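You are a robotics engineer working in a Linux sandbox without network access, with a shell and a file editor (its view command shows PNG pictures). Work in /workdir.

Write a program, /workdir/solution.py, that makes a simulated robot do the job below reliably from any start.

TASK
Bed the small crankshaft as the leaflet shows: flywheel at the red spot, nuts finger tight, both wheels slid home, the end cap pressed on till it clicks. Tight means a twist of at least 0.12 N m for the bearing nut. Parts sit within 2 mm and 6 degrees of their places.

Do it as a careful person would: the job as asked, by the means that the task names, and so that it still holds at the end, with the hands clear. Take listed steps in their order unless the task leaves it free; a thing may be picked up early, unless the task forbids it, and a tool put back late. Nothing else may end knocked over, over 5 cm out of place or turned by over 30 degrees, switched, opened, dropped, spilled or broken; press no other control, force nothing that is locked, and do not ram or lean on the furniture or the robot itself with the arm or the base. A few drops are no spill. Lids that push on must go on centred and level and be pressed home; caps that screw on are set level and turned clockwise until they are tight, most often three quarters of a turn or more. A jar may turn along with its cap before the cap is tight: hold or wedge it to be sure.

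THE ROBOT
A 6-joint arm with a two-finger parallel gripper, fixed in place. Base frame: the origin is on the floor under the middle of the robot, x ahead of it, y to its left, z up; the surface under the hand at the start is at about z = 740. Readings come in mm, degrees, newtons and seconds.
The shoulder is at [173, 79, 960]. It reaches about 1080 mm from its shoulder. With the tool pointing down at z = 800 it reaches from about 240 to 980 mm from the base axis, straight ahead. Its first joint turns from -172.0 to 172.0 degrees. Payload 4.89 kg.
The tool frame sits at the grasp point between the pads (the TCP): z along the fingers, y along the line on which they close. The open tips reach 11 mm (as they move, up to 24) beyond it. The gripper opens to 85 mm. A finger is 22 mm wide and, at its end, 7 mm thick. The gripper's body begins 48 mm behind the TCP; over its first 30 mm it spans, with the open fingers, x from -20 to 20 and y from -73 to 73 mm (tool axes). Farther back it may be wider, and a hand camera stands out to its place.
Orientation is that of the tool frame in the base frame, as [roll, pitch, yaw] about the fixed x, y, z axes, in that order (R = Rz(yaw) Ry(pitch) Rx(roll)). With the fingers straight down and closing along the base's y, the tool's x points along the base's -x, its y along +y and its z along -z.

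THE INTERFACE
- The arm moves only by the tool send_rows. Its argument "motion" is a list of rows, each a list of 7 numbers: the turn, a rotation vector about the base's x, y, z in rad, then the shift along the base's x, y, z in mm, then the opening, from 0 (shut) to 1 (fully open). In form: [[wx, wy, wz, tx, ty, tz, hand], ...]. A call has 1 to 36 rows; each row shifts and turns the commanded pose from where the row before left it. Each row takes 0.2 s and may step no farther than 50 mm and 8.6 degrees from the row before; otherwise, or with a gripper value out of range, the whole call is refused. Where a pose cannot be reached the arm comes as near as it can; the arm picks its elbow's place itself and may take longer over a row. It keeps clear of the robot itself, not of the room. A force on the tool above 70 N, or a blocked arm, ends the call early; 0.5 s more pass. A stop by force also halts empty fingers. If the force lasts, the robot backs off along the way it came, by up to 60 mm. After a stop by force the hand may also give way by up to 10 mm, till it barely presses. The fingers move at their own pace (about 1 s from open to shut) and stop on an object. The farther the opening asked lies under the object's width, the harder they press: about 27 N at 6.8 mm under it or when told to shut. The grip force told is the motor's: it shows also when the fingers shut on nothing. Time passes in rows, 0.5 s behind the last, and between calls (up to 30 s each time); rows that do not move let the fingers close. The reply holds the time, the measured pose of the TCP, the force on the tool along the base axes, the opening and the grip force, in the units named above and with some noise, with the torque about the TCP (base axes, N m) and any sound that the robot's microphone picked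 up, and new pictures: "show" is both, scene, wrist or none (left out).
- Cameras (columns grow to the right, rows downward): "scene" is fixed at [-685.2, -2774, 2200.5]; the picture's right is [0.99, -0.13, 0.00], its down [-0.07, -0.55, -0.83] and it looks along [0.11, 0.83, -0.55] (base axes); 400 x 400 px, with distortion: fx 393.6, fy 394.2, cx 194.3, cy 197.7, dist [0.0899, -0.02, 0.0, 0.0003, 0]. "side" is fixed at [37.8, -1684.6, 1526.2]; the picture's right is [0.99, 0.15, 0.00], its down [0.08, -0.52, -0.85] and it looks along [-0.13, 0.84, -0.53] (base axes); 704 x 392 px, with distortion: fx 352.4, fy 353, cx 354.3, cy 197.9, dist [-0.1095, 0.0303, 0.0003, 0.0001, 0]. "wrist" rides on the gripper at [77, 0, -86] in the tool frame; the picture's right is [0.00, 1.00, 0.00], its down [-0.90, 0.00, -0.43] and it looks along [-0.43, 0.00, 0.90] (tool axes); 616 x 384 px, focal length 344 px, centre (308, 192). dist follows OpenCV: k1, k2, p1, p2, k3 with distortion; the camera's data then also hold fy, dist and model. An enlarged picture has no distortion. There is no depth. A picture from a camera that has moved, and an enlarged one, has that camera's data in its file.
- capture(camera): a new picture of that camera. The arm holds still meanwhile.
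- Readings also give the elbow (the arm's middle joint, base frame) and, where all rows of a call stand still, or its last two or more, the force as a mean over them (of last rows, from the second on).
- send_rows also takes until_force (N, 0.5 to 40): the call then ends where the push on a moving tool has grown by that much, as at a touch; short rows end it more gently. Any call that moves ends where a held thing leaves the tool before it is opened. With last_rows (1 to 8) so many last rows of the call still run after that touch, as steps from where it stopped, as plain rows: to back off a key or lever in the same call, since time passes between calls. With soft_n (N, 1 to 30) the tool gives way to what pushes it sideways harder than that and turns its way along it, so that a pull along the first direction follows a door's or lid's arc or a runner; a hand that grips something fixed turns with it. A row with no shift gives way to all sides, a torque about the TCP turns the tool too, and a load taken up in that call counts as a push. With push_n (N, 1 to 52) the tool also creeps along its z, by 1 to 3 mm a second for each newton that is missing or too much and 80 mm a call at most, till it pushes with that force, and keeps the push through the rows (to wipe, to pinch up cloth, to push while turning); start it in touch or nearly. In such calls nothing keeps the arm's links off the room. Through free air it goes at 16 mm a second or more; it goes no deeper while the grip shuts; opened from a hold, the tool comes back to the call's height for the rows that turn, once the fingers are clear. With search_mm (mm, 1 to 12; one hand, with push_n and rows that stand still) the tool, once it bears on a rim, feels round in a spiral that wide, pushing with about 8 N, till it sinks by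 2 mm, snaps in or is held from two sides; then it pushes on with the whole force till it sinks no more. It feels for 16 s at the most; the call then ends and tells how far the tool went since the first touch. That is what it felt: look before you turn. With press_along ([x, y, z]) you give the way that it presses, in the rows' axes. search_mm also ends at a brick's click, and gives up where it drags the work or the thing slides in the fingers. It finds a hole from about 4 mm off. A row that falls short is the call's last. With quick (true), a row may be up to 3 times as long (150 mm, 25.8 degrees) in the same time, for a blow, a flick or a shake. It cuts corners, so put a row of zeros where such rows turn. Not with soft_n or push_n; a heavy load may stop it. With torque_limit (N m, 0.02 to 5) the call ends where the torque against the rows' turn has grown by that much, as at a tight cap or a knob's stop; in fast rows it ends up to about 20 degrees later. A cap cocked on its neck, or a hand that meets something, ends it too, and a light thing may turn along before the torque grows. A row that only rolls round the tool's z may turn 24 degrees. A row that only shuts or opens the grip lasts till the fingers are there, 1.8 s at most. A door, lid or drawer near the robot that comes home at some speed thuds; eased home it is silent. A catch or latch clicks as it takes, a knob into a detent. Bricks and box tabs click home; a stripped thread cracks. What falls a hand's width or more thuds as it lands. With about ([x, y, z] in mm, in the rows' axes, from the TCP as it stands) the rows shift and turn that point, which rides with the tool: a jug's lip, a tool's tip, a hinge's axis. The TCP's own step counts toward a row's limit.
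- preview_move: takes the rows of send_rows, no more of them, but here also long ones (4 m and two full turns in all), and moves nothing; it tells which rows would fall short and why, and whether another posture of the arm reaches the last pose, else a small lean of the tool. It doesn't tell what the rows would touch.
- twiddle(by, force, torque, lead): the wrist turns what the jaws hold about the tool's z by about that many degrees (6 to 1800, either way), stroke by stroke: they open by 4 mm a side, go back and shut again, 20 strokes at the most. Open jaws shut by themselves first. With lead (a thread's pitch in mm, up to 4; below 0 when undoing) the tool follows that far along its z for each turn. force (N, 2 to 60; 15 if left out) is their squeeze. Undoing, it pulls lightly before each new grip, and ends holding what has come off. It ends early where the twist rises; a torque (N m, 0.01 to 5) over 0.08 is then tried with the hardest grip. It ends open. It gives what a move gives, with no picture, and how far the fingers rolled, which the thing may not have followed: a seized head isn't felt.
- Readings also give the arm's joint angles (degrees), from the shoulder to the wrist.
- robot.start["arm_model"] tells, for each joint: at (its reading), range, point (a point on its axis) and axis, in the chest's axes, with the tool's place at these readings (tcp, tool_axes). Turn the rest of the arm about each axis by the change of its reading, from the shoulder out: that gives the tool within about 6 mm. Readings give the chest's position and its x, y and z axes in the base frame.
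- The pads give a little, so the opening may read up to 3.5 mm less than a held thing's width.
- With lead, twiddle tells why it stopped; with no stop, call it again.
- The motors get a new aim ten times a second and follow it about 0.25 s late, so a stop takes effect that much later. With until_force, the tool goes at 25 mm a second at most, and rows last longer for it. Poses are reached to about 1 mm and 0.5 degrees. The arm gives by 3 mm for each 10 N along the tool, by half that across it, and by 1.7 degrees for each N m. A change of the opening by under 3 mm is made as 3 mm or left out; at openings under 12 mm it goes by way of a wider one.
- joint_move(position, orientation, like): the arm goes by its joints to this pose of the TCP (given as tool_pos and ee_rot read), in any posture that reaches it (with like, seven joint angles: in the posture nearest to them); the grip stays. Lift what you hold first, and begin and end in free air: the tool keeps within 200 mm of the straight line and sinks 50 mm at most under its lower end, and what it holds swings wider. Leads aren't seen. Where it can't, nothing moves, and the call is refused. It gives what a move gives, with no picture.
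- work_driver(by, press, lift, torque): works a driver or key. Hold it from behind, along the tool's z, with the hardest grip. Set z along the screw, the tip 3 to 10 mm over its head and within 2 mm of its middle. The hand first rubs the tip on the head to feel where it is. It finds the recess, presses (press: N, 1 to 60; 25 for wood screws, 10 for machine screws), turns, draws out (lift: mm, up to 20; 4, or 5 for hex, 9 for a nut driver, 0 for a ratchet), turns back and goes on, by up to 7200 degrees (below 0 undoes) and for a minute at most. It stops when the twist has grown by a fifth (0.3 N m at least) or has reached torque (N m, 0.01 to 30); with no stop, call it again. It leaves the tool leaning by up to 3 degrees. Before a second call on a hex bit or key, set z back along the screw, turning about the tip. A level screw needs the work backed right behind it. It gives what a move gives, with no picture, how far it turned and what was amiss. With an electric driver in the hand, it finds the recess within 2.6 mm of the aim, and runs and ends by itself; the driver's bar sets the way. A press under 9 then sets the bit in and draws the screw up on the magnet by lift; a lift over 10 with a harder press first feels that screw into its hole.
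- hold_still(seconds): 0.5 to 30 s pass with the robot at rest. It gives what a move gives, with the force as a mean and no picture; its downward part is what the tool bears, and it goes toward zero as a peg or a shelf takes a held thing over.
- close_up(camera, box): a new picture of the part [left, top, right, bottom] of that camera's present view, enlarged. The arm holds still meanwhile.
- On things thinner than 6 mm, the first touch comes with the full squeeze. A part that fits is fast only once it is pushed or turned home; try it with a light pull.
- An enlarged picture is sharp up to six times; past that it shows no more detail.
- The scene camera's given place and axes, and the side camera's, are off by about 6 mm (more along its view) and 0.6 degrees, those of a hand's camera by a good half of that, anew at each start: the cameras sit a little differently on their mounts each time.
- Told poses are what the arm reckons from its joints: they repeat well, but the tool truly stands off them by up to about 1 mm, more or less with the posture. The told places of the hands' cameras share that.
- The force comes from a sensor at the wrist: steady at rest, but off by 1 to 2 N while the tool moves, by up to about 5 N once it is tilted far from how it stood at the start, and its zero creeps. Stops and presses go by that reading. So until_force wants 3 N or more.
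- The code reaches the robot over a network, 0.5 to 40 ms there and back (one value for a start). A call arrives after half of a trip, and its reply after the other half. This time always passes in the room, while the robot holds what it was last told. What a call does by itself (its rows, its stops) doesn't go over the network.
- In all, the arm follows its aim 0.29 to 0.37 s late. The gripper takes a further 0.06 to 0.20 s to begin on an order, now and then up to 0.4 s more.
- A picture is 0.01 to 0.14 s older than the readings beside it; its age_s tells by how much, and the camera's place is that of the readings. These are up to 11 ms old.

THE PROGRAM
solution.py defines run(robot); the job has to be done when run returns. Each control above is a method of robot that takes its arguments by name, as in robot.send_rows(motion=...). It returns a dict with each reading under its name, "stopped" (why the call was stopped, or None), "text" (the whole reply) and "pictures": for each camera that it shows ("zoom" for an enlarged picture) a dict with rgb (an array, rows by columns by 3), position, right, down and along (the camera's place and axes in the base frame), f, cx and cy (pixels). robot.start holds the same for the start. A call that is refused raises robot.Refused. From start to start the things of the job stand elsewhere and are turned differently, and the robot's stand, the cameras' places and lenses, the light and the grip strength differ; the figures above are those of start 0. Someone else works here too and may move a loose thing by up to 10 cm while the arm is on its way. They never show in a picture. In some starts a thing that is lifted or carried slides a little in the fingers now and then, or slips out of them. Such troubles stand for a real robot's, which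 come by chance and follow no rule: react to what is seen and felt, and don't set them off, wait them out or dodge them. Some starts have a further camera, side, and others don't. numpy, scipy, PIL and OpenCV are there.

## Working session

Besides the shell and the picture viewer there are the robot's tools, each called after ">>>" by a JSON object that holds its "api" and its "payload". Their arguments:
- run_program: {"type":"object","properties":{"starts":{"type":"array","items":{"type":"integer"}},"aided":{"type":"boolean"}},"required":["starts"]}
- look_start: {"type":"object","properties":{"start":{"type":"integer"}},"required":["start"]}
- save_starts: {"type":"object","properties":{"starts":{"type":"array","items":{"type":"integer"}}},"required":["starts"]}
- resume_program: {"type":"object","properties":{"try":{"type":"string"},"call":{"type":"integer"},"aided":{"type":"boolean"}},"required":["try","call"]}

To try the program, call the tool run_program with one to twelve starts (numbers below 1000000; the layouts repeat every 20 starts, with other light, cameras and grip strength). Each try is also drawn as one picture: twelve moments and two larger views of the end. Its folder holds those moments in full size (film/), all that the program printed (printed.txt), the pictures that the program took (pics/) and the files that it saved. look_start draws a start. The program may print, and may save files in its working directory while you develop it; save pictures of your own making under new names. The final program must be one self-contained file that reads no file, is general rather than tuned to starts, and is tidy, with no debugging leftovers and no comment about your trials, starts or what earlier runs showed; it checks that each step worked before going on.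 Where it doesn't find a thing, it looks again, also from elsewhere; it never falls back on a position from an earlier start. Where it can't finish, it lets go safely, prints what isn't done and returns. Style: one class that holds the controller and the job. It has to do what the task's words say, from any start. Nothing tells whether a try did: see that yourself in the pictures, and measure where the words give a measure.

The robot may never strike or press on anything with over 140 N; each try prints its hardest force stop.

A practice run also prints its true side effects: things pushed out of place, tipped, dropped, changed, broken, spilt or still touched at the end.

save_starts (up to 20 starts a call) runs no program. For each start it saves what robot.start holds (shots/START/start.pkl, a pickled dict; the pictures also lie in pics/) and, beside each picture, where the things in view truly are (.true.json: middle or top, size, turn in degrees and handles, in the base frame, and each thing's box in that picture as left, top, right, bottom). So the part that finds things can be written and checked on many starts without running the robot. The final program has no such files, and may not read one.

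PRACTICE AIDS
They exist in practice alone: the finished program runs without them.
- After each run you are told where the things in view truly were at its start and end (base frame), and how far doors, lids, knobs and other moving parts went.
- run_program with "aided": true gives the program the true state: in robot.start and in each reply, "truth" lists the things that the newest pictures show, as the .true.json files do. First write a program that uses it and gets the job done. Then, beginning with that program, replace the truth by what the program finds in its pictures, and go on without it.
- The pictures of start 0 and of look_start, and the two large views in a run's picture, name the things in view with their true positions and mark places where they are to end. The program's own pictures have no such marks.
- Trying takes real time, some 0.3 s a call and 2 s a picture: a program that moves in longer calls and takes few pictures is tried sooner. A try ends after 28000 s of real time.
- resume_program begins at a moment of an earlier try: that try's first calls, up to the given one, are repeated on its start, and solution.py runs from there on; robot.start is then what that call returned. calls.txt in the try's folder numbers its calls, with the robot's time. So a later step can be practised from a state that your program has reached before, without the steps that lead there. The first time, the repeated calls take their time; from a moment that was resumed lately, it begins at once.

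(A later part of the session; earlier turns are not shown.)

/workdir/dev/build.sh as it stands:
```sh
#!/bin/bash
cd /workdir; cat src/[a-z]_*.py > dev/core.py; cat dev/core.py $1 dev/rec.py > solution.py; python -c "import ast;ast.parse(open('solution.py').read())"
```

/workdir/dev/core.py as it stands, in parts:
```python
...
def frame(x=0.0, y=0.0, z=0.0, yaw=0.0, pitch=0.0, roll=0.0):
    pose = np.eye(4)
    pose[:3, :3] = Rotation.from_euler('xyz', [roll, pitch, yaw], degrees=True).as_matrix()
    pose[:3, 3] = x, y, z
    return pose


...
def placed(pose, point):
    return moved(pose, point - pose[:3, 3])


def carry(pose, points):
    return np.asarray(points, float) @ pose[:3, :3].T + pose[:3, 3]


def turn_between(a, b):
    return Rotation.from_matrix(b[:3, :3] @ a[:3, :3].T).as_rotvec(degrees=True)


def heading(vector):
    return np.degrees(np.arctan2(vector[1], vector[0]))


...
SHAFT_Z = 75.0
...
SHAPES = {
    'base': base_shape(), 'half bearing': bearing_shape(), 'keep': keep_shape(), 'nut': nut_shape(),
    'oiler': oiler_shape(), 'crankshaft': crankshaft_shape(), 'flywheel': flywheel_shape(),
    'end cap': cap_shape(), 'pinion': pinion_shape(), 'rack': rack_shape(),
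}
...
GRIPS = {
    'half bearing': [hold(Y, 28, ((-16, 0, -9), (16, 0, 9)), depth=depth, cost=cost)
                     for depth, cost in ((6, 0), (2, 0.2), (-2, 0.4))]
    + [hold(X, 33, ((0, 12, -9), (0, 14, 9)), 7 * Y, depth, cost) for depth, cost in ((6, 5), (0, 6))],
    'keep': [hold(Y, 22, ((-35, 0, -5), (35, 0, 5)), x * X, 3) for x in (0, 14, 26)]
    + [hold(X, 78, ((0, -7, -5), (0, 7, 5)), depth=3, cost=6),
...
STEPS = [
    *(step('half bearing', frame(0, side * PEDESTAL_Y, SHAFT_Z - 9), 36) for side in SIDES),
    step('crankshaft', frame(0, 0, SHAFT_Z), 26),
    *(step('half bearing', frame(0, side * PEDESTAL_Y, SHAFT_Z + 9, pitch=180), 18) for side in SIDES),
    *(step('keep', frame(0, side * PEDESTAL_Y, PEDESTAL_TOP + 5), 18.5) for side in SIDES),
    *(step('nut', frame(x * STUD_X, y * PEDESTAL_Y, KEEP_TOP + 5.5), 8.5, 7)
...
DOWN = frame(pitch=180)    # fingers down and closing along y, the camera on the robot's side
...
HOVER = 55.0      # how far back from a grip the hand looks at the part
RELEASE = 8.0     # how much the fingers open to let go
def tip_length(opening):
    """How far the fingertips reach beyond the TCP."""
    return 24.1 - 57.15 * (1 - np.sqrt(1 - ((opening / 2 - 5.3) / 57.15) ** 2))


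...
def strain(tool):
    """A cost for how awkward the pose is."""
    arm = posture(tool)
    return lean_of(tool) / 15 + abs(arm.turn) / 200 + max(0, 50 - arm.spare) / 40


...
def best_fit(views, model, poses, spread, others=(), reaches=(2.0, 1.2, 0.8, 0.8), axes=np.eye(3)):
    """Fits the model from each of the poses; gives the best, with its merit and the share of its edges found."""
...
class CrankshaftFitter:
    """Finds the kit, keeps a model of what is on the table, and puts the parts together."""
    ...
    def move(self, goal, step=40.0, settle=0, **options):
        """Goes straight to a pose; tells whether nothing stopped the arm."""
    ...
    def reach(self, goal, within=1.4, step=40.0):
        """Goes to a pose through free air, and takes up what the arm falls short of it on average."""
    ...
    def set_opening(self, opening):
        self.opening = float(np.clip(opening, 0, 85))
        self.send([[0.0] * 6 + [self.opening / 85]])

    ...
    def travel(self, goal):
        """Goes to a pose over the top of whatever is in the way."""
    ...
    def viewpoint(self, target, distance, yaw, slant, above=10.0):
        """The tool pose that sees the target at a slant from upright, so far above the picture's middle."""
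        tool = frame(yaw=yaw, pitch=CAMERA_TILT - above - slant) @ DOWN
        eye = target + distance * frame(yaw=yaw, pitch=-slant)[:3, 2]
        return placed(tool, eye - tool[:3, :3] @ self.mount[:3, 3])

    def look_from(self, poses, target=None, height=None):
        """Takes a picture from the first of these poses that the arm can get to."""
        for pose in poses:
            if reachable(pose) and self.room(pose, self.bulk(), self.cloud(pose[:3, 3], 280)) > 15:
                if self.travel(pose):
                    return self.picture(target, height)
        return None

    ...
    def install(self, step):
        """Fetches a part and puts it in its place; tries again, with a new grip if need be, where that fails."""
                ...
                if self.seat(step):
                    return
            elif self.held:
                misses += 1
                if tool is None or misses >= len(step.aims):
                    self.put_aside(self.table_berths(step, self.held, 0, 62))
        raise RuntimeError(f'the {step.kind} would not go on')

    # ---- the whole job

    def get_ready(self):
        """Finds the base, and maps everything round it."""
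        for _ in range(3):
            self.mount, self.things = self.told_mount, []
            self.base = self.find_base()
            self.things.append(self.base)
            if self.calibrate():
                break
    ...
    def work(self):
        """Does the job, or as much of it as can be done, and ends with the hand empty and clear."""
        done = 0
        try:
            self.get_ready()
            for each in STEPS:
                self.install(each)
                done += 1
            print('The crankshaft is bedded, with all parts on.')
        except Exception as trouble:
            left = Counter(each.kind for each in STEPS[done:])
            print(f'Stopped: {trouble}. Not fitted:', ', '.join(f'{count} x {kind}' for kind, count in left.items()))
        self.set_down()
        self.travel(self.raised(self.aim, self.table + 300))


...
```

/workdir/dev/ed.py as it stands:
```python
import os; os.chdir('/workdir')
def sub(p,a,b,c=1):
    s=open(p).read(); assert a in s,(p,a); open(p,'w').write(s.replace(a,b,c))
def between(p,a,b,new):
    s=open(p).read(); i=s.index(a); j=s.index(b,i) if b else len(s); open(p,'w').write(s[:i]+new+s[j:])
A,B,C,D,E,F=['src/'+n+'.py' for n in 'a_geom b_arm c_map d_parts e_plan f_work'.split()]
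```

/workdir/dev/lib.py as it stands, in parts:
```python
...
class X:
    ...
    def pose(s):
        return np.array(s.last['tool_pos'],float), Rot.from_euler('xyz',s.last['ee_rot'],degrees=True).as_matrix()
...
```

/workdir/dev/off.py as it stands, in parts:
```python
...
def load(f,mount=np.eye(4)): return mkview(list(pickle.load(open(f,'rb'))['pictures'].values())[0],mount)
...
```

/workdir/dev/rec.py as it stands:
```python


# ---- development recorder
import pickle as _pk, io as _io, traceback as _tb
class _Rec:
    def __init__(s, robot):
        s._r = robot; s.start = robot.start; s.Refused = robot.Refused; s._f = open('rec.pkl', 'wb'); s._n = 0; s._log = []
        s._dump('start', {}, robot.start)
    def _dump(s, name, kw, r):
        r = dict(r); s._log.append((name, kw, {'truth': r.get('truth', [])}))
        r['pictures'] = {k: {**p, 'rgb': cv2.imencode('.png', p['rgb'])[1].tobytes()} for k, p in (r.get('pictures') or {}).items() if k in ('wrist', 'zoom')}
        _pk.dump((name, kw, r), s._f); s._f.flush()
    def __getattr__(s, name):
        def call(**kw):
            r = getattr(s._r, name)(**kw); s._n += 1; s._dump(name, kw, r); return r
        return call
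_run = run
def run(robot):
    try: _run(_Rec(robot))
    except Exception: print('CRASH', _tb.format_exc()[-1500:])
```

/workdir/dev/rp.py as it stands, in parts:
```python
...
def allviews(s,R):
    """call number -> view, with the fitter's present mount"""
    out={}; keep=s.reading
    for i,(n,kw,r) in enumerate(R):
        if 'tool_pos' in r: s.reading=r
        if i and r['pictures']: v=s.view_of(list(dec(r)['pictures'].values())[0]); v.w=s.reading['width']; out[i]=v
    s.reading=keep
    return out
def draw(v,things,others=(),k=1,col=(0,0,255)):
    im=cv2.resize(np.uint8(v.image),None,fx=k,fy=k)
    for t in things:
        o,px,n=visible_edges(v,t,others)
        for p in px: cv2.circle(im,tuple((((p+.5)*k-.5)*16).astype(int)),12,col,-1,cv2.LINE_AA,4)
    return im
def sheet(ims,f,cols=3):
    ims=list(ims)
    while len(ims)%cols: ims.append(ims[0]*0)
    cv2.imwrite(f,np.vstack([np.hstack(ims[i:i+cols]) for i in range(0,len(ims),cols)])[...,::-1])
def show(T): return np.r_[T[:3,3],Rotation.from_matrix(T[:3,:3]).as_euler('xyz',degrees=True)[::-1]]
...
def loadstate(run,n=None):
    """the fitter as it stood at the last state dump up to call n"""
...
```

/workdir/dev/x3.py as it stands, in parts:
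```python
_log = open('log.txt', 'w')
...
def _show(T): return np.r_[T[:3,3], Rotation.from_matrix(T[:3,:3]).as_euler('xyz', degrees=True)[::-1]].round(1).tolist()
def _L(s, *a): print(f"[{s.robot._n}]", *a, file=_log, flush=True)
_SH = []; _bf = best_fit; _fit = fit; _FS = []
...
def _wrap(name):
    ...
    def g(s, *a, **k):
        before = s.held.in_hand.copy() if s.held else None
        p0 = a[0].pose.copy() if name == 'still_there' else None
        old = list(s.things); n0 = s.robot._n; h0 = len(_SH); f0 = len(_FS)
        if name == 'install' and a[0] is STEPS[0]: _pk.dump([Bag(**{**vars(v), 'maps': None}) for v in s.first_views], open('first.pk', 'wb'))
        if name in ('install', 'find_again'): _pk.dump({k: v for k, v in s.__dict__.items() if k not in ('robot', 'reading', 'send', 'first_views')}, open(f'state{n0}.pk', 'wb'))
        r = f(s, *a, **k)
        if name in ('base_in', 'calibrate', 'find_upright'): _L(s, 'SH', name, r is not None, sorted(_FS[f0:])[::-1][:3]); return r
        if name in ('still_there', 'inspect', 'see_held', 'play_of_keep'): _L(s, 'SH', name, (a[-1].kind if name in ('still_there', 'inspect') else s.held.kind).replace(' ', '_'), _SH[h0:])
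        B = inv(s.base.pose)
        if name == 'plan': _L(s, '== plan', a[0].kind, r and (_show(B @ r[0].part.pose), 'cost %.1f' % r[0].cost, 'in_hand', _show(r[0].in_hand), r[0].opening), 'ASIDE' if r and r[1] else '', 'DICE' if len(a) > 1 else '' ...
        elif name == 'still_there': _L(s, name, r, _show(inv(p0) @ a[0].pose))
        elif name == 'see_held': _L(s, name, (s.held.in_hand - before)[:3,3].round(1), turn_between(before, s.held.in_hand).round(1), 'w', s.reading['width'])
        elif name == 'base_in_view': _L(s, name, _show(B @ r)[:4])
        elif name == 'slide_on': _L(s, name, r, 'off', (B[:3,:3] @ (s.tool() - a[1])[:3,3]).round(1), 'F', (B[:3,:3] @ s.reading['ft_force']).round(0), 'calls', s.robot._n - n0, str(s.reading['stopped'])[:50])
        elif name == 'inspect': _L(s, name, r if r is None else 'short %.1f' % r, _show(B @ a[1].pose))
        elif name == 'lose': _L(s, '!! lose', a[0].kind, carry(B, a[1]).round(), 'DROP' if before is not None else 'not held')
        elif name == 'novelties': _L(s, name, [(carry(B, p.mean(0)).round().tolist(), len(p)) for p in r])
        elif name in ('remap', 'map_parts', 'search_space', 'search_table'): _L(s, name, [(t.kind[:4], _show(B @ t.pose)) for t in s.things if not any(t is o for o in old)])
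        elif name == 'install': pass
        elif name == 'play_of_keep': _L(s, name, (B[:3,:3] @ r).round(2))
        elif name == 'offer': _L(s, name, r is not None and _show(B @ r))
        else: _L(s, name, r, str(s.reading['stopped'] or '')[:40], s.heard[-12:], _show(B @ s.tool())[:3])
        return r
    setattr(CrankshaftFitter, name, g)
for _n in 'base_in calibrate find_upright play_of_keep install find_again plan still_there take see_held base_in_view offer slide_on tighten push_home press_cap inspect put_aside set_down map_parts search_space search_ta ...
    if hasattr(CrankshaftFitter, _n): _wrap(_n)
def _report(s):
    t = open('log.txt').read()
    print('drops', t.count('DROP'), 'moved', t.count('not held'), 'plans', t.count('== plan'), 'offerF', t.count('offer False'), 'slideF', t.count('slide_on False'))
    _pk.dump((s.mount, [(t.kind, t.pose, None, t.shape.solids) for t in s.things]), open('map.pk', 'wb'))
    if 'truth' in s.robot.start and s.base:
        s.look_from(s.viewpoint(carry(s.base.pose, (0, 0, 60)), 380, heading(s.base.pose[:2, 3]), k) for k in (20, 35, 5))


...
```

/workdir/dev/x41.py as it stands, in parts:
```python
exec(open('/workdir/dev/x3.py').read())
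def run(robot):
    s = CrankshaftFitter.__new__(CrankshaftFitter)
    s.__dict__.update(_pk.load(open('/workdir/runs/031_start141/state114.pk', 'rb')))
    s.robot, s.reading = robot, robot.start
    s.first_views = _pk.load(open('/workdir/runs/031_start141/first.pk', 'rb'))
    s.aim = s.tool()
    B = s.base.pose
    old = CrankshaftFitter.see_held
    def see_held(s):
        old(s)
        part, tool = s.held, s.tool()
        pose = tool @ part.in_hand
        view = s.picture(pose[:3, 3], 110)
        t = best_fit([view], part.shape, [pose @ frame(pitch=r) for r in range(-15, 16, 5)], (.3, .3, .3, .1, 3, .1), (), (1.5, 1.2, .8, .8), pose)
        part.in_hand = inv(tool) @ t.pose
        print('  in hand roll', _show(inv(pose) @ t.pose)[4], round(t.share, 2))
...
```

```bash
cd /workdir/dev && grep -E "inspect|still_there|== plan" ../runs/036_start141/log.txt; cat > t56.py <<'E'
from rp import *
import re
run='036_start141'
s=loadstate(run,0); V=allviews(s,s.f.R); B=s.base.pose
log=open(f'/workdir/runs/{run}/log.txt').read()
ims=[]
def scan(v,pose,others,tag):
    out=[]
    for roll in range(-60,61,6):
        t=best_fit([v],SHAPES['crankshaft'],[pose@frame(pitch=roll)],(.5,1,.5,.2,3,.2),others,(1.5,1.2,.8,.8),axes=pose)
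        out.append((round(float(t.merit)),round(float(show(inv(pose)@t.pose)[4]),1),t))
    out.sort(key=lambda o:-o[0]); eye=carry(inv(pose),v.pose[:3,3])
    print(tag,eye.round(),[(a,b) for a,b,_ in out[:9]]); t=out[0][2]
    ims.append(draw(v,[t],list(others)+v.hand))
for n in [int(x) for x in re.findall(r'\[(\d+)\] inspect',log)][::2]:
    scan(V[n],B@frame(0,0,75),[s.base],f'insp{n}')
for n in [int(x) for x in re.findall(r'\[(\d+)\] still_there',log)][1:]:
    scan(V[n],B@frame(0,0,75),[s.base],f'hover{n}')
sheet(ims,'a.png',3)
E
python t56.py
```

```text
[0] == plan crankshaft ([120.5, -0.2, 43.8, -0.1, -0.0, -0.0], 'cost 0.3', 'in_hand', [0.0, -0.0, 14.4, 90.0, 0.0, 180.0], 40)  
[4] SH still_there crankshaft [0.81]
[4] still_there True [-0.0, 1.2, -0.1, 0.1, 0.0, 0.0]
[24] SH inspect crankshaft [0.81, 0.91]
[24] inspect short -0.2 [-0.0, -0.0, 74.8, -0.2, 4.2, -0.0]
[26] SH inspect crankshaft [0.88, 0.9]
[26] inspect short -0.2 [-0.0, -0.0, 74.8, -0.2, 4.6, 0.0]
[27] == plan crankshaft ([-0.0, -0.0, 74.8, -0.2, 4.6, 0.0], 'cost 0.6', 'in_hand', [0.0, 0.0, 14.4, 90.0, 0.0, -180.0], 40)  
[30] SH still_there crankshaft [0.77, 0.77]
[30] still_there True [-0.5, -0.1, -0.1, 0.2, 0.0, -0.0]
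[47] SH inspect crankshaft [0.84, 0.92]
[47] inspect short -0.3 [-0.0, -0.0, 74.7, -0.0, -0.0, -0.0]
[49] SH inspect crankshaft [0.89, 0.91]
[49] inspect short -0.3 [-0.0, -0.0, 74.7, -0.0, -0.0, -0.1]
[50] == plan crankshaft ([-0.0, -0.0, 74.7, -0.0, -0.0, -0.1], 'cost 0.3', 'in_hand', [0.0, -0.0, 14.4, 90.0, 0.0, 179.9], 40)  
[53] SH still_there crankshaft [0.84, 0.84]
[53] still_there True [-0.4, 0.3, -0.1, 0.1, -0.0, 0.0]
[70] SH inspect crankshaft [0.81, 0.92]
[70] inspect short -0.1 [-0.0, -0.0, 74.9, -0.0, -4.0, -0.1]
[72] SH inspect crankshaft [0.88, 0.93]
[72] inspect short -0.1 [-0.0, -0.0, 74.9, -0.1, -3.8, 0.1]
[73] == plan crankshaft ([-0.0, -0.0, 74.9, -0.1, -3.8, 0.1], 'cost 0.6', 'in_hand', [0.0, 0.0, 14.4, 90.0, 0.0, -179.9], 40)  
[76] SH still_there crankshaft [0.86, 0.87]
[76] still_there True [-0.5, 1.0, -0.1, 0.1, 0.0, 0.0]
[93] SH inspect crankshaft [0.83, 0.89]
[93] inspect short 0.0 [-0.0, -0.0, 75.0, -0.1, 4.3, 0.1]
[95] SH inspect crankshaft [0.88, 0.89]
[95] inspect short 0.1 [-0.0, -0.0, 75.1, -0.1, 4.3, 0.1]
[96] == plan crankshaft ([-0.0, -0.0, 75.1, -0.1, 4.3, 0.1], 'cost 0.6', 'in_hand', [0.0, 0.0, 14.4, 90.0, 0.0, -179.9], 40)  
[99] SH still_there crankshaft [0.78, 0.78]
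[99] still_there True [-0.6, 0.6, -0.2, 0.2, 0.0, -0.0]
[116] SH inspect crankshaft [0.81, 0.91]
[116] inspect short 0.2 [-0.0, -0.0, 75.2, -0.1, -4.7, 0.1]
[118] SH inspect crankshaft [0.88, 0.92]
[118] inspect short 0.0 [-0.0, 0.0, 75.0, -0.0, -4.4, -0.0]
[119] == plan crankshaft ([-0.0, 0.0, 75.0, -0.0, -4.4, -0.0], 'cost 0.6', 'in_hand', [-0.0, 0.0, 14.4, 90.0, 0.0, 180.0], 40)  
[122] SH still_there crankshaft [0.85, 0.85]
[122] still_there True [-0.6, 0.7, -0.1, 0.1, -0.0, 0.0]
[139] SH inspect crankshaft [0.71, 0.87]
[139] inspect short -0.3 [-0.0, -0.0, 74.7, -0.3, 33.6, -0.4]
[141] SH inspect crankshaft [0.77, 0.9]
[141] inspect short -0.3 [-0.0, 0.0, 74.7, -0.4, 33.4, 0.3]
[142] == plan crankshaft ([-0.0, 0.0, 74.7, -0.4, 33.4, 0.3], 'cost 2.6', 'in_hand', [0.0, 0.0, 14.4, 90.0, -0.0, -179.7], 40)  
[145] SH still_there crankshaft [0.6, 0.6]
[145] still_there True [-0.2, 1.2, -0.1, -0.1, -0.0, 0.0]
[162] SH inspect crankshaft [0.72, 0.89]
[162] inspect short 0.3 [-0.0, -0.0, 75.3, -0.2, 33.9, 0.5]
[164] SH inspect crankshaft [0.83, 0.89]
[164] inspect short 0.3 [-0.0, -0.0, 75.3, -0.2, 33.9, 0.2]Traceback (most recent call last):
  File "/workdir/dev/t56.py", line 4, in <module>
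    s=loadstate(run,0); V=allviews(s,s.f.R); B=s.base.pose
  File "/workdir/dev/rp.py", line 57, in loadstate
    f=Fake(run); s=CrankshaftFitter(f); d=glob.glob(f'/workdir/runs/*{run}')[-1]
                   ~~~~~~~~~~~~~~~~^^^
  File "/tmp/core_13353.py", line 853, in __init__
    self.start_shot = robot.start['pictures']['wrist']
                      ~~~~~~~~~~~~~~~~~~~~~~~^^^^^^^^^
KeyError: 'wrist'
```

View /workdir/dev/a.png

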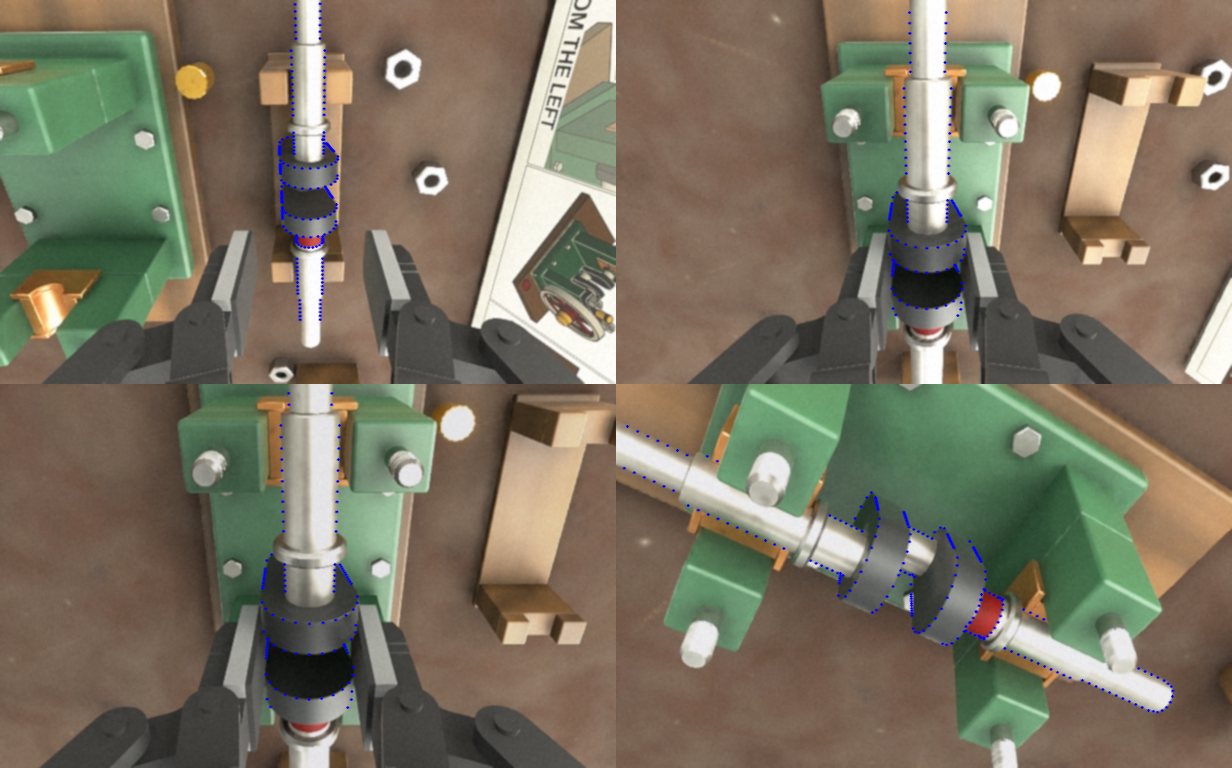

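```bash
cd /workdir/dev && sed -i "s/s=loadstate(run,0); V=allviews(s,s.f.R)/s=loadstate('031_start141',114); V=allviews(s,recs(run))/" t56.py && python t56.py
```

```text
insp24 [ 99.  54. 158.] [(176, 3.8), (172, 4.1), (172, 4.3), (155, 5.0), (98, 26.6), (96, 25.5), (95, 39.1), (93, 43.4), (87, 43.1)]
insp47 [ 99.  54. 160.] [(188, -0.1), (185, -0.0), (165, 1.4), (161, 3.3), (115, 28.9), (106, 35.3), (103, 42.3), (100, 21.9), (97, 44.2)]
insp70 [ 99.  54. 160.] [(181, -4.2), (179, -4.1), (176, -4.3), (166, -2.0), (116, 31.7), (105, 42.3), (102, 4.7), (102, 18.4), (102, 22.4)]
insp93 [ 99.  54. 159.] [(175, 4.3), (174, 4.6), (172, 6.2), (157, 5.2), (102, 26.5), (97, 43.2), (93, 44.3), (89, 39.2), (88, 21.2)]
insp116 [100.  54. 159.] [(192, -5.0), (190, -4.8), (188, -4.9), (175, -2.6), (120, 24.4), (120, 31.1), (112, 43.5), (107, 44.2), (102, 3.5)]
insp139 [116.  -4. 159.] [(128, 34.0), (123, 9.8), (118, 33.5), (110, 42.2), (109, 47.1), (108, 12.5), (107, 16.3), (99, 22.1), (98, 58.6)]
insp162 [114.  -5. 159.] [(133, 34.6), (129, 3.4), (121, -0.8), (120, 9.6), (116, 31.1), (110, -4.4), (105, -21.3), (105, -21.1), (105, -20.8)]
hover30 [ 12.  82. 159.] [(121, 2.3), (121, 3.0), (97, 3.8), (59, 17.9), (56, 17.2), (50, -4.5), (39, -9.0), (26, 26.5), (22, -18.4)]
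hover53 [ -2.  82. 160.] [(134, -1.6), (123, -2.6), (123, -0.1), (82, -12.9), (67, 13.6), (66, -11.2), (58, 7.3), (48, -56.5), (46, -26.2)]
hover76 [-12.  83. 160.] [(151, -5.5), (147, -6.5), (140, -4.7), (84, -18.5), (84, -16.5), (61, 7.1), (56, 4.1), (52, -49.3), (48, -41.0)]
hover99 [ 11.  82. 160.] [(116, 2.0), (116, 3.0), (107, 3.5), (57, -5.7), (55, -8.9), (53, 18.3), (27, 16.5), (24, 25.4), (23, -18.5)]
hover122 [-13.  82. 159.] [(134, -5.8), (125, -5.1), (124, -7.2), (76, -18.1), (70, -15.2), (56, 9.1), (49, -26.9), (47, 2.0), (42, -60.8)]
hover145 [ 88.  81. 133.] [(99, 13.8), (96, 12.9), (94, 13.4), (35, 45.8), (31, 5.0), (28, 22.1), (19, 25.6), (17, 40.5), (16, 51.8)]
```

View /workdir/dev/a.png

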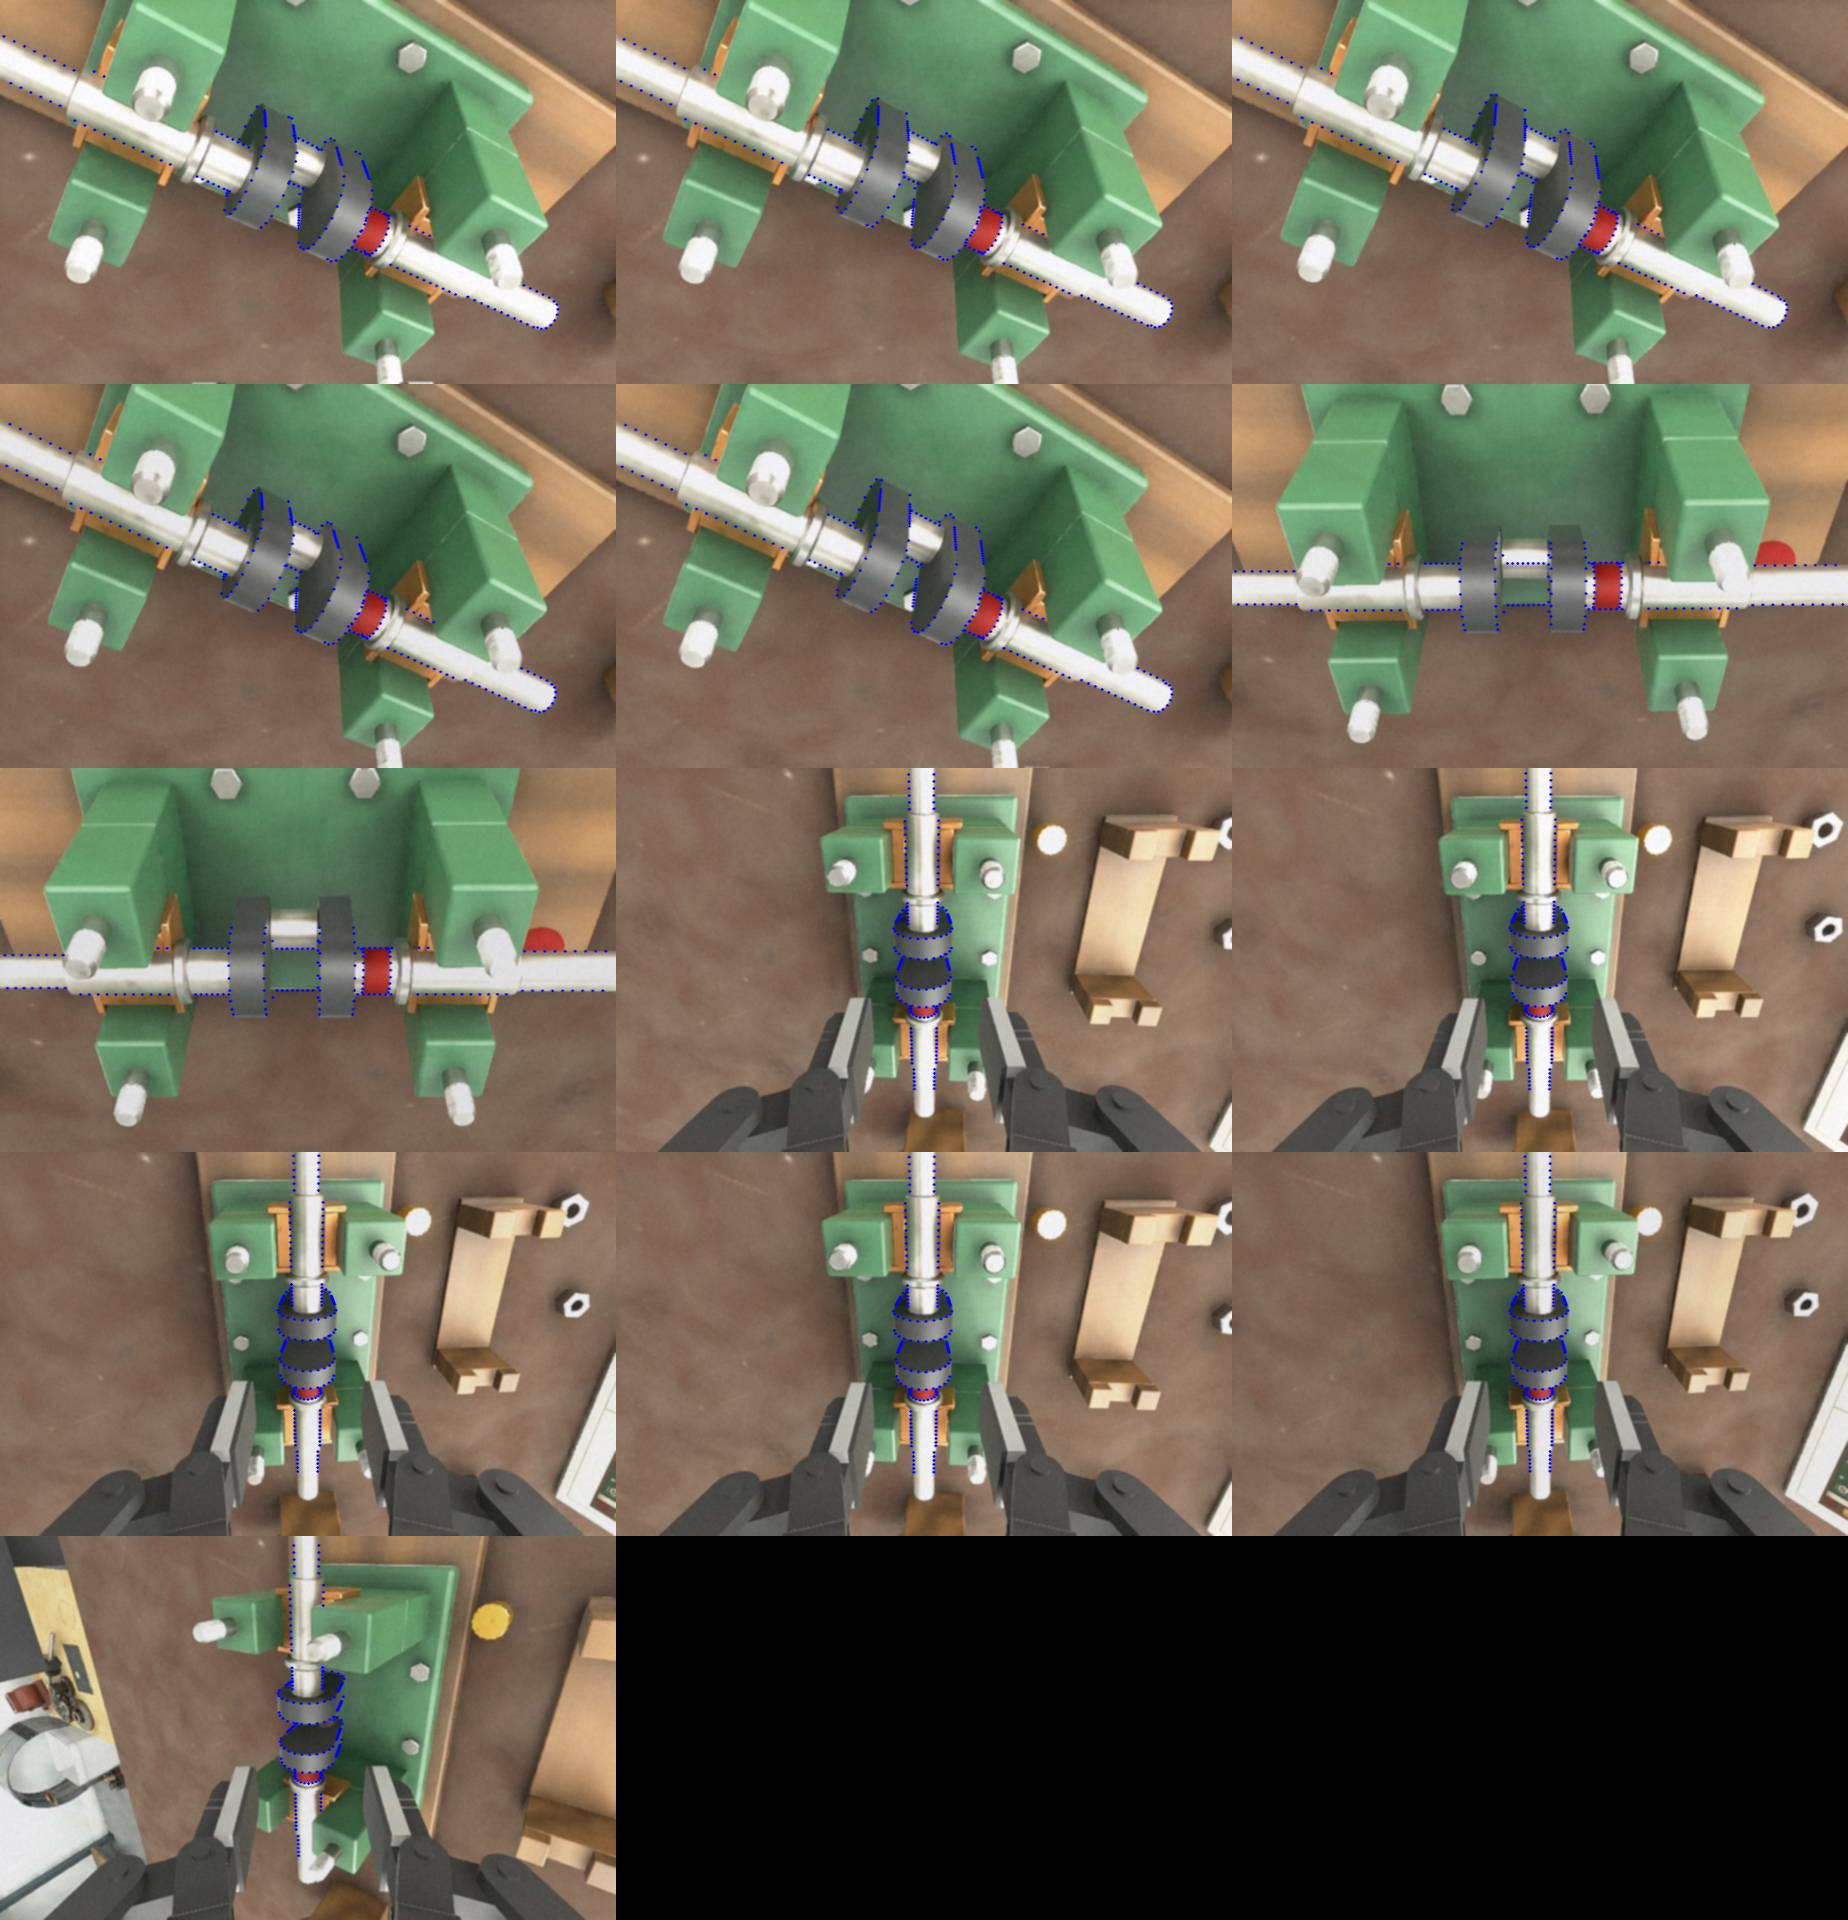

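```bash
cd /workdir/dev && python - <<'E'
exec(open('ed.py').read())
sub(F, """    # ---- the whole job
""", '''    # ---- turning the crank

    def see_crank(self, crank):
        """The bedded crankshaft's pose with the crank straight down, and by how much it is turned from that."""
        home, views = self.base.pose @ frame(z=SHAFT_Z), []
        target, along = carry(home, -10 * Z), heading(home[:2, 1])
        for slant in (0, 24):
            for distance in (200, 250):
                poses = sorted((self.viewpoint(target, distance, along + yaw, slant) for yaw in (0, 180)), key=strain)
                if view := self.look_from(poses, target, 80):
                    views.append(view)
                    break
        others = [thing for thing in self.things if thing is not crank]
        seen = best_fit(views, crank.shape, [home @ frame(pitch=roll) for roll in range(-90, 91, 5)],
                        (1, 1, 0.5, 0.2, 3, 0.2), others, axes=home)
        if seen.share < 0.55:
            return home, None
        crank.pose = seen.pose
        return placed(home, seen.pose[:3, 3]), turn_between(home, seen.pose) @ home[:3, 1]

    def hang_crank(self):
        """Turns the shaft in its bearings, by the webs, till the crank hangs straight down; tells whether it does."""
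        crank = next(thing for thing in self.things if thing.kind == 'crankshaft')
        grip = GRIPS['crankshaft'][0]
        for tries_left in range(4, -1, -1):
            home, roll = self.see_crank(crank)
            if roll is None or abs(roll) < 3 or not tries_left:
                return roll is not None and abs(roll) < 6
            on_webs = min((frame(yaw=yaw) @ DOWN @ frame(z=grip.depth - tip_length(grip.width)) for yaw in (90, -90)),
                          key=lambda tool: strain(home @ tool))
            tool = home @ frame(pitch=np.clip(roll, -25, 25)) @ on_webs
            self.set_opening(grip.width + 16)
            if self.travel(tool @ frame(z=-HOVER)):
                self.reach(tool @ frame(z=-25), 0.5)
                if self.move(tool, step=5, settle=2, until_force=8):
                    self.set_opening(grip.width - 4)
                    self.move(home @ on_webs, settle=2)
                    self.set_opening(grip.width + RELEASE)
                self.move(self.aim @ frame(z=-HOVER), step=15)

    # ---- the whole job
''')
sub(F, """                self.install(each)
                done += 1
            print('The crankshaft is bedded, with all parts on.')
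""", """                self.install(each)
                done += 1
                if each.kind == 'crankshaft':
                    self.hang_crank()
            print('The crankshaft is bedded, with all parts on.')
            if not self.hang_crank():
                print('The crank is not seen to hang straight down.')
""")
t=open('x3.py').read()
t=t.replace("        elif name == 'install': pass\n","        elif name == 'install': pass\n        elif name == 'see_crank': _L(s, name, _show(B @ r[0])[:3], r[1] if r[1] is None else round(r[1], 1), _SH[h0:], [(t['centre'], t['foot_top_z']) for _, _, q in s.robot._log[-1:] for t in q['truth'] if 'crank' in t['name']])\n")
t=t.replace("novelties lose'","novelties lose see_crank'")
t=t.replace("'slideF', t.count('slide_on False'))","'slideF', t.count('slide_on False'), 'rolls', [l.split('] ')[2].split()[0] for l in t.splitlines() if 'see_crank' in l])")
open('x3.py','w').write(t)
open('x42.py','w').write('''exec(open('/workdir/dev/x3.py').read())
def run(robot):
    s = CrankshaftFitter.__new__(CrankshaftFitter)
    s.__dict__.update(_pk.load(open('/workdir/runs/031_start141/state114.pk', 'rb')))
    s.robot, s.reading = robot, robot.start
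    s.first_views = _pk.load(open('/workdir/runs/031_start141/first.pk', 'rb'))
    s.aim = s.tool()
    for k, each in enumerate(STEPS):
        if k < 2: continue
        s.install(each)
        crank = [t for t in s.things if t.kind == 'crankshaft'][0]
        if k == 2: s.hang_crank()
        elif k in (4, 6, 10, 13, 14): s.see_crank(crank)
    print(s.hang_crank())
    print(''.join(l for l in open('log.txt') if 'see_crank' in l))
''')
E
cd /workdir && bash dev/build.sh dev/x42.py; awk 'length>120{print FILENAME": "FNR": "length}' src/*.py
```

```text
Traceback (most recent call last):
  File "<stdin>", line 56, in <module>
FileNotFoundError: [Errno 2] No such file or directory: 'x3.py'
cat: dev/x42.py: No such file or directory
```

>>> {"api": "resume_program", "payload": {"try": "031_start141", "call": 114, "aided": true}}

```text
start 141: the program ran to its end; ended at 176 s after 0 calls; force stops 0; side effects: none; picture: runs/037_start141/film.png
truly, at the start (base frame, mm): small crankshaft middle [780.0, -143.0, 774.0], turned 180.0 degrees; half bearing middle [850.0, 232.0, 749.0], turned -126.0 degrees; half bearing middle [698.0, 44.0, 749.0], turned -99.0 degrees; bearing keep middle [844.0, 26.0, 745.0], turned 65.0 degrees; wick oiler middle [726.0, -90.0, 754.0], turned -21.0 degrees; half bearing middle [791.0, 252.0, 749.0], turned -85.0 degrees; half bearing middle [559.0, 148.0, 749.0], turned -72.0 degrees; bearing keep middle [873.0, 129.0, 745.0], turned -28.0 degrees; flywheel middle [665.0, -364.0, 801.0], turned 90.0 degrees; road pinion middle [790.0, 185.0, 784.0], turned -90.0 degrees; bearing nut middle [752.0, 71.0, 745.0], turned 150.0 degrees; bearing nut middle [758.0, -319.0, 745.0], turned -62.0 degrees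; end cap middle [795.0, -352.0, 784.0], turned 90.0 degrees; double gear middle [640.0, -665.0, 755.0], turned -90.0 degrees
truly, at the end (base frame, mm): small crankshaft middle [780.0, -143.0, 774.0], turned 180.0 degrees; half bearing middle [660.0, -190.0, 806.0], turned -90.0 degrees; half bearing middle [698.0, 44.0, 749.0], turned -99.0 degrees; bearing keep middle [844.0, 26.0, 745.0], turned 65.0 degrees; wick oiler middle [726.0, -90.0, 754.0], turned -21.0 degrees; half bearing middle [660.0, -90.0, 806.0], turned -90.0 degrees; half bearing middle [559.0, 148.0, 749.0], turned -72.0 degrees; bearing keep middle [873.0, 129.0, 745.0], turned -28.0 degrees; flywheel middle [665.0, -364.0, 801.0], turned 90.0 degrees; road pinion middle [790.0, 185.0, 784.0], turned -90.0 degrees; bearing nut middle [830.0, -88.0, 745.0], turned 86.0 degrees; bearing nut middle [853.0, -151.0, 745.0], turned 52.0 degrees; bearing nut middle [758.0, -319.0, 745.0], turned -62.0 degrees; end cap middle [795.0, -352.0, 784.0], turned 90.0 degrees; leaflet middle [999.0, -140.0, 873.0], turned -90.0 degrees
CRASH Traceback (most recent call last):
  File "solution.py", line 1975, in run
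    try: _run(_Rec(robot))
         ~~~~^^^^^^^^^^^^^
  File "solution.py", line 1956, in run
    CrankshaftFitter(robot).work()
    ~~~~~~~~~~~~~~~~^^^^^^^
  File "solution.py", line 853, in __init__
    self.start_shot = robot.start['pictures']['wrist']
                      ~~~~~~~~~~~~~~~~~~~~~~~^^^^^^^^^
KeyError: 'wrist'
```

```bash
cd /workdir/dev && grep -c hang_crank ../src/f_work.py && python - <<'E'
t=open('/workdir/dev/x3.py').read()
t=t.replace("        elif name == 'install': pass\n","        elif name == 'install': pass\n        elif name == 'see_crank': _L(s, name, _show(B @ r[0])[:3], r[1] if r[1] is None else round(r[1], 1), _SH[h0:], [(t['centre'], t['foot_top_z']) for _, _, q in s.robot._log[-1:] for t in q['truth'] if 'crank' in t['name']])\n")
t=t.replace("novelties lose'","novelties lose see_crank'")
t=t.replace("'slideF', t.count('slide_on False'))","'slideF', t.count('slide_on False'), 'rolls', [l.split('] ')[2].split()[0] for l in t.splitlines() if 'see_crank' in l])")
open('/workdir/dev/x3.py','w').write(t)
open('/workdir/dev/x42.py','w').write('''exec(open('/workdir/dev/x3.py').read())
def run(robot):
    s = CrankshaftFitter.__new__(CrankshaftFitter)
    s.__dict__.update(_pk.load(open('/workdir/runs/031_start141/state114.pk', 'rb')))
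    s.robot, s.reading = robot, robot.start
    s.first_views = _pk.load(open('/workdir/runs/031_start141/first.pk', 'rb'))
    s.aim = s.tool()
    for k, each in enumerate(STEPS):
        if k < 2: continue
        s.install(each)
        crank = [t for t in s.things if t.kind == 'crankshaft'][0]
        if k == 2: s.hang_crank()
        elif k in (4, 6, 10, 13, 14): s.see_crank(crank)
    print(s.hang_crank())
    print(''.join(l for l in open('log.txt') if 'see_crank' in l))
''')
E
cd /workdir && bash dev/build.sh dev/x42.py; awk 'length>120{print FILENAME": "FNR": "length}' src/*.py; tail -32 solution.py | head -16
```

```text
3
    s.__dict__.update(_pk.load(open('/workdir/runs/031_start141/state114.pk', 'rb')))
    s.robot, s.reading = robot, robot.start
    s.first_views = _pk.load(open('/workdir/runs/031_start141/first.pk', 'rb'))
    s.aim = s.tool()
    for k, each in enumerate(STEPS):
        if k < 2: continue
        s.install(each)
        crank = [t for t in s.things if t.kind == 'crankshaft'][0]
        if k == 2: s.hang_crank()
        elif k in (4, 6, 10, 13, 14): s.see_crank(crank)
    print(s.hang_crank())
    print(''.join(l for l in open('log.txt') if 'see_crank' in l))


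# ---- development recorder
import pickle as _pk, io as _io, traceback as _tb
```

>>> {"api": "resume_program", "payload": {"try": "031_start141", "call": 114, "aided": true}}

```text
start 141: the program ran to its end; ended at 1568 s after 496 calls; force stops 0; side effects: none; picture: runs/038_start141/film.png
truly, at the start (base frame, mm): small crankshaft middle [780.0, -143.0, 774.0], turned 180.0 degrees; half bearing middle [850.0, 232.0, 749.0], turned -126.0 degrees; half bearing middle [698.0, 44.0, 749.0], turned -99.0 degrees; bearing keep middle [844.0, 26.0, 745.0], turned 65.0 degrees; wick oiler middle [726.0, -90.0, 754.0], turned -21.0 degrees; half bearing middle [791.0, 252.0, 749.0], turned -85.0 degrees; half bearing middle [559.0, 148.0, 749.0], turned -72.0 degrees; bearing keep middle [873.0, 129.0, 745.0], turned -28.0 degrees; flywheel middle [665.0, -364.0, 801.0], turned 90.0 degrees; road pinion middle [790.0, 185.0, 784.0], turned -90.0 degrees; bearing nut middle [752.0, 71.0, 745.0], turned 150.0 degrees; bearing nut middle [758.0, -319.0, 745.0], turned -62.0 degrees; end cap middle [795.0, -352.0, 784.0], turned 90.0 degrees; double gear middle [640.0, -665.0, 755.0], turned -90.0 degrees
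truly, at the end (base frame, mm): small crankshaft middle [660.0, -144.0, 805.0], turned 177.0 degrees; half bearing middle [660.0, -190.0, 806.0], turned -90.0 degrees; half bearing middle [660.0, -190.0, 824.0], turned -90.0 degrees; bearing keep middle [660.0, -90.0, 838.0], turned 0.0 degrees; wick oiler middle [660.0, -90.0, 848.0], turned -35.0 degrees; half bearing middle [660.0, -90.0, 806.0], turned -90.0 degrees; half bearing middle [660.0, -90.0, 824.0], turned -90.0 degrees; bearing keep middle [660.0, -190.0, 838.0], turned 0.0 degrees; wick oiler middle [660.0, -190.0, 848.0], turned 98.0 degrees; flywheel middle [660.0, -220.0, 814.0], turned 173.0 degrees; road pinion middle [660.0, -61.0, 814.0], turned 0.0 degrees; bearing nut middle [687.0, -90.0, 848.0], turned 112.0 degrees; bearing nut middle [633.0, -190.0, 848.0], turned 52.0 degrees; bearing nut middle [687.0, -190.0, 848.0], turned 44.0 degrees; bearing nut middle [633.0, -90.0, 848.0], turned -75.0 degrees; end cap middle [660.0, -243.0, 815.0], turned 180.0 degrees
The keep slipped out of the fingers and has to be found again.
The keep slipped out of the fingers and has to be found again.
True
[28] see_crank [-0.3, 0.8, 74.9] 10.1 [0.88] [([659.0, -142.0, 805.0], [780.0, 831.0])]
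[45] see_crank [-0.9, 1.0, 74.9] -2.7 [0.86] [([660.0, -142.0, 805.0], [781.0, 830.0])]
[96] see_crank [-0.7, 0.5, 74.7] -3.7 [0.87] [([660.0, -143.0, 805.0], [781.0, 830.0])]
[179] see_crank [-0.6, 0.6, 75.3] -3.0 [0.86] [([660.0, -143.0, 805.0], [781.0, 830.0])]
[301] see_crank [-0.7, 0.5, 74.7] -3.6 [0.88] [([661.0, -143.0, 805.0], [781.0, 830.0])]
[408] see_crank [-0.7, 1.1, 75.0] -4.2 [0.89] [([661.0, -142.0, 805.0], [780.0, 830.0])]
[439] see_crank [-0.6, 0.8, 73.9] -6.0 [0.9] [([661.0, -142.0, 805.0], [780.0, 830.0])]
[468] see_crank [-0.4, -1.1, 74.6] -9.1 [0.9] [([662.0, -144.0, 805.0], [780.0, 831.0])]
[480] see_crank [-0.6, -0.9, 74.3] -3.2 [0.9] [([660.0, -144.0, 805.0], [781.0, 829.0])]
[496] see_crank [-0.5, -0.8, 74.7] 1.7 [0.86] [([660.0, -144.0, 805.0], [782.0, 829.0])]
```

```bash
cd /workdir/dev && python - <<'E'
exec(open('ed.py').read())
sub(F, """        crank.pose = seen.pose
        return placed(home, seen.pose[:3, 3]), turn_between(home, seen.pose) @ home[:3, 1]
""", """        crank.pose = placed(seen.pose, home[:3, 3])
        return placed(home, seen.pose[:3, 3]), turn_between(home, seen.pose) @ home[:3, 1]
""")
sub(F, """            print('The crankshaft is bedded, with all parts on.')
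            if not self.hang_crank():
                print('The crank is not seen to hang straight down.')
        except Exception as trouble:
            left = Counter(each.kind for each in STEPS[done:])
            print(f'Stopped: {trouble}. Not fitted:', ', '.join(f'{count} x {kind}' for kind, count in left.items()))
""", """            if not self.hang_crank():
                print('The crank is not seen to hang straight down.')
            print('The crankshaft is bedded, with all parts on.')
        except Exception as trouble:
            left = [f'{count} x {kind}' for kind, count in Counter(each.kind for each in STEPS[done:]).items()]
            print(f'Stopped: {trouble}. Not fitted:', ', '.join(left) or 'nothing')
""")
E
cd /workdir && bash dev/build.sh dev/x3.py; awk 'length>120{print FILENAME": "FNR": "length}' src/*.py; rm -rf /tmp/src_039; cp -r src /tmp/src_039; df -h /workdir | tail -1
```

```text
/dev/vda        252G   20G   62G  24% /
```

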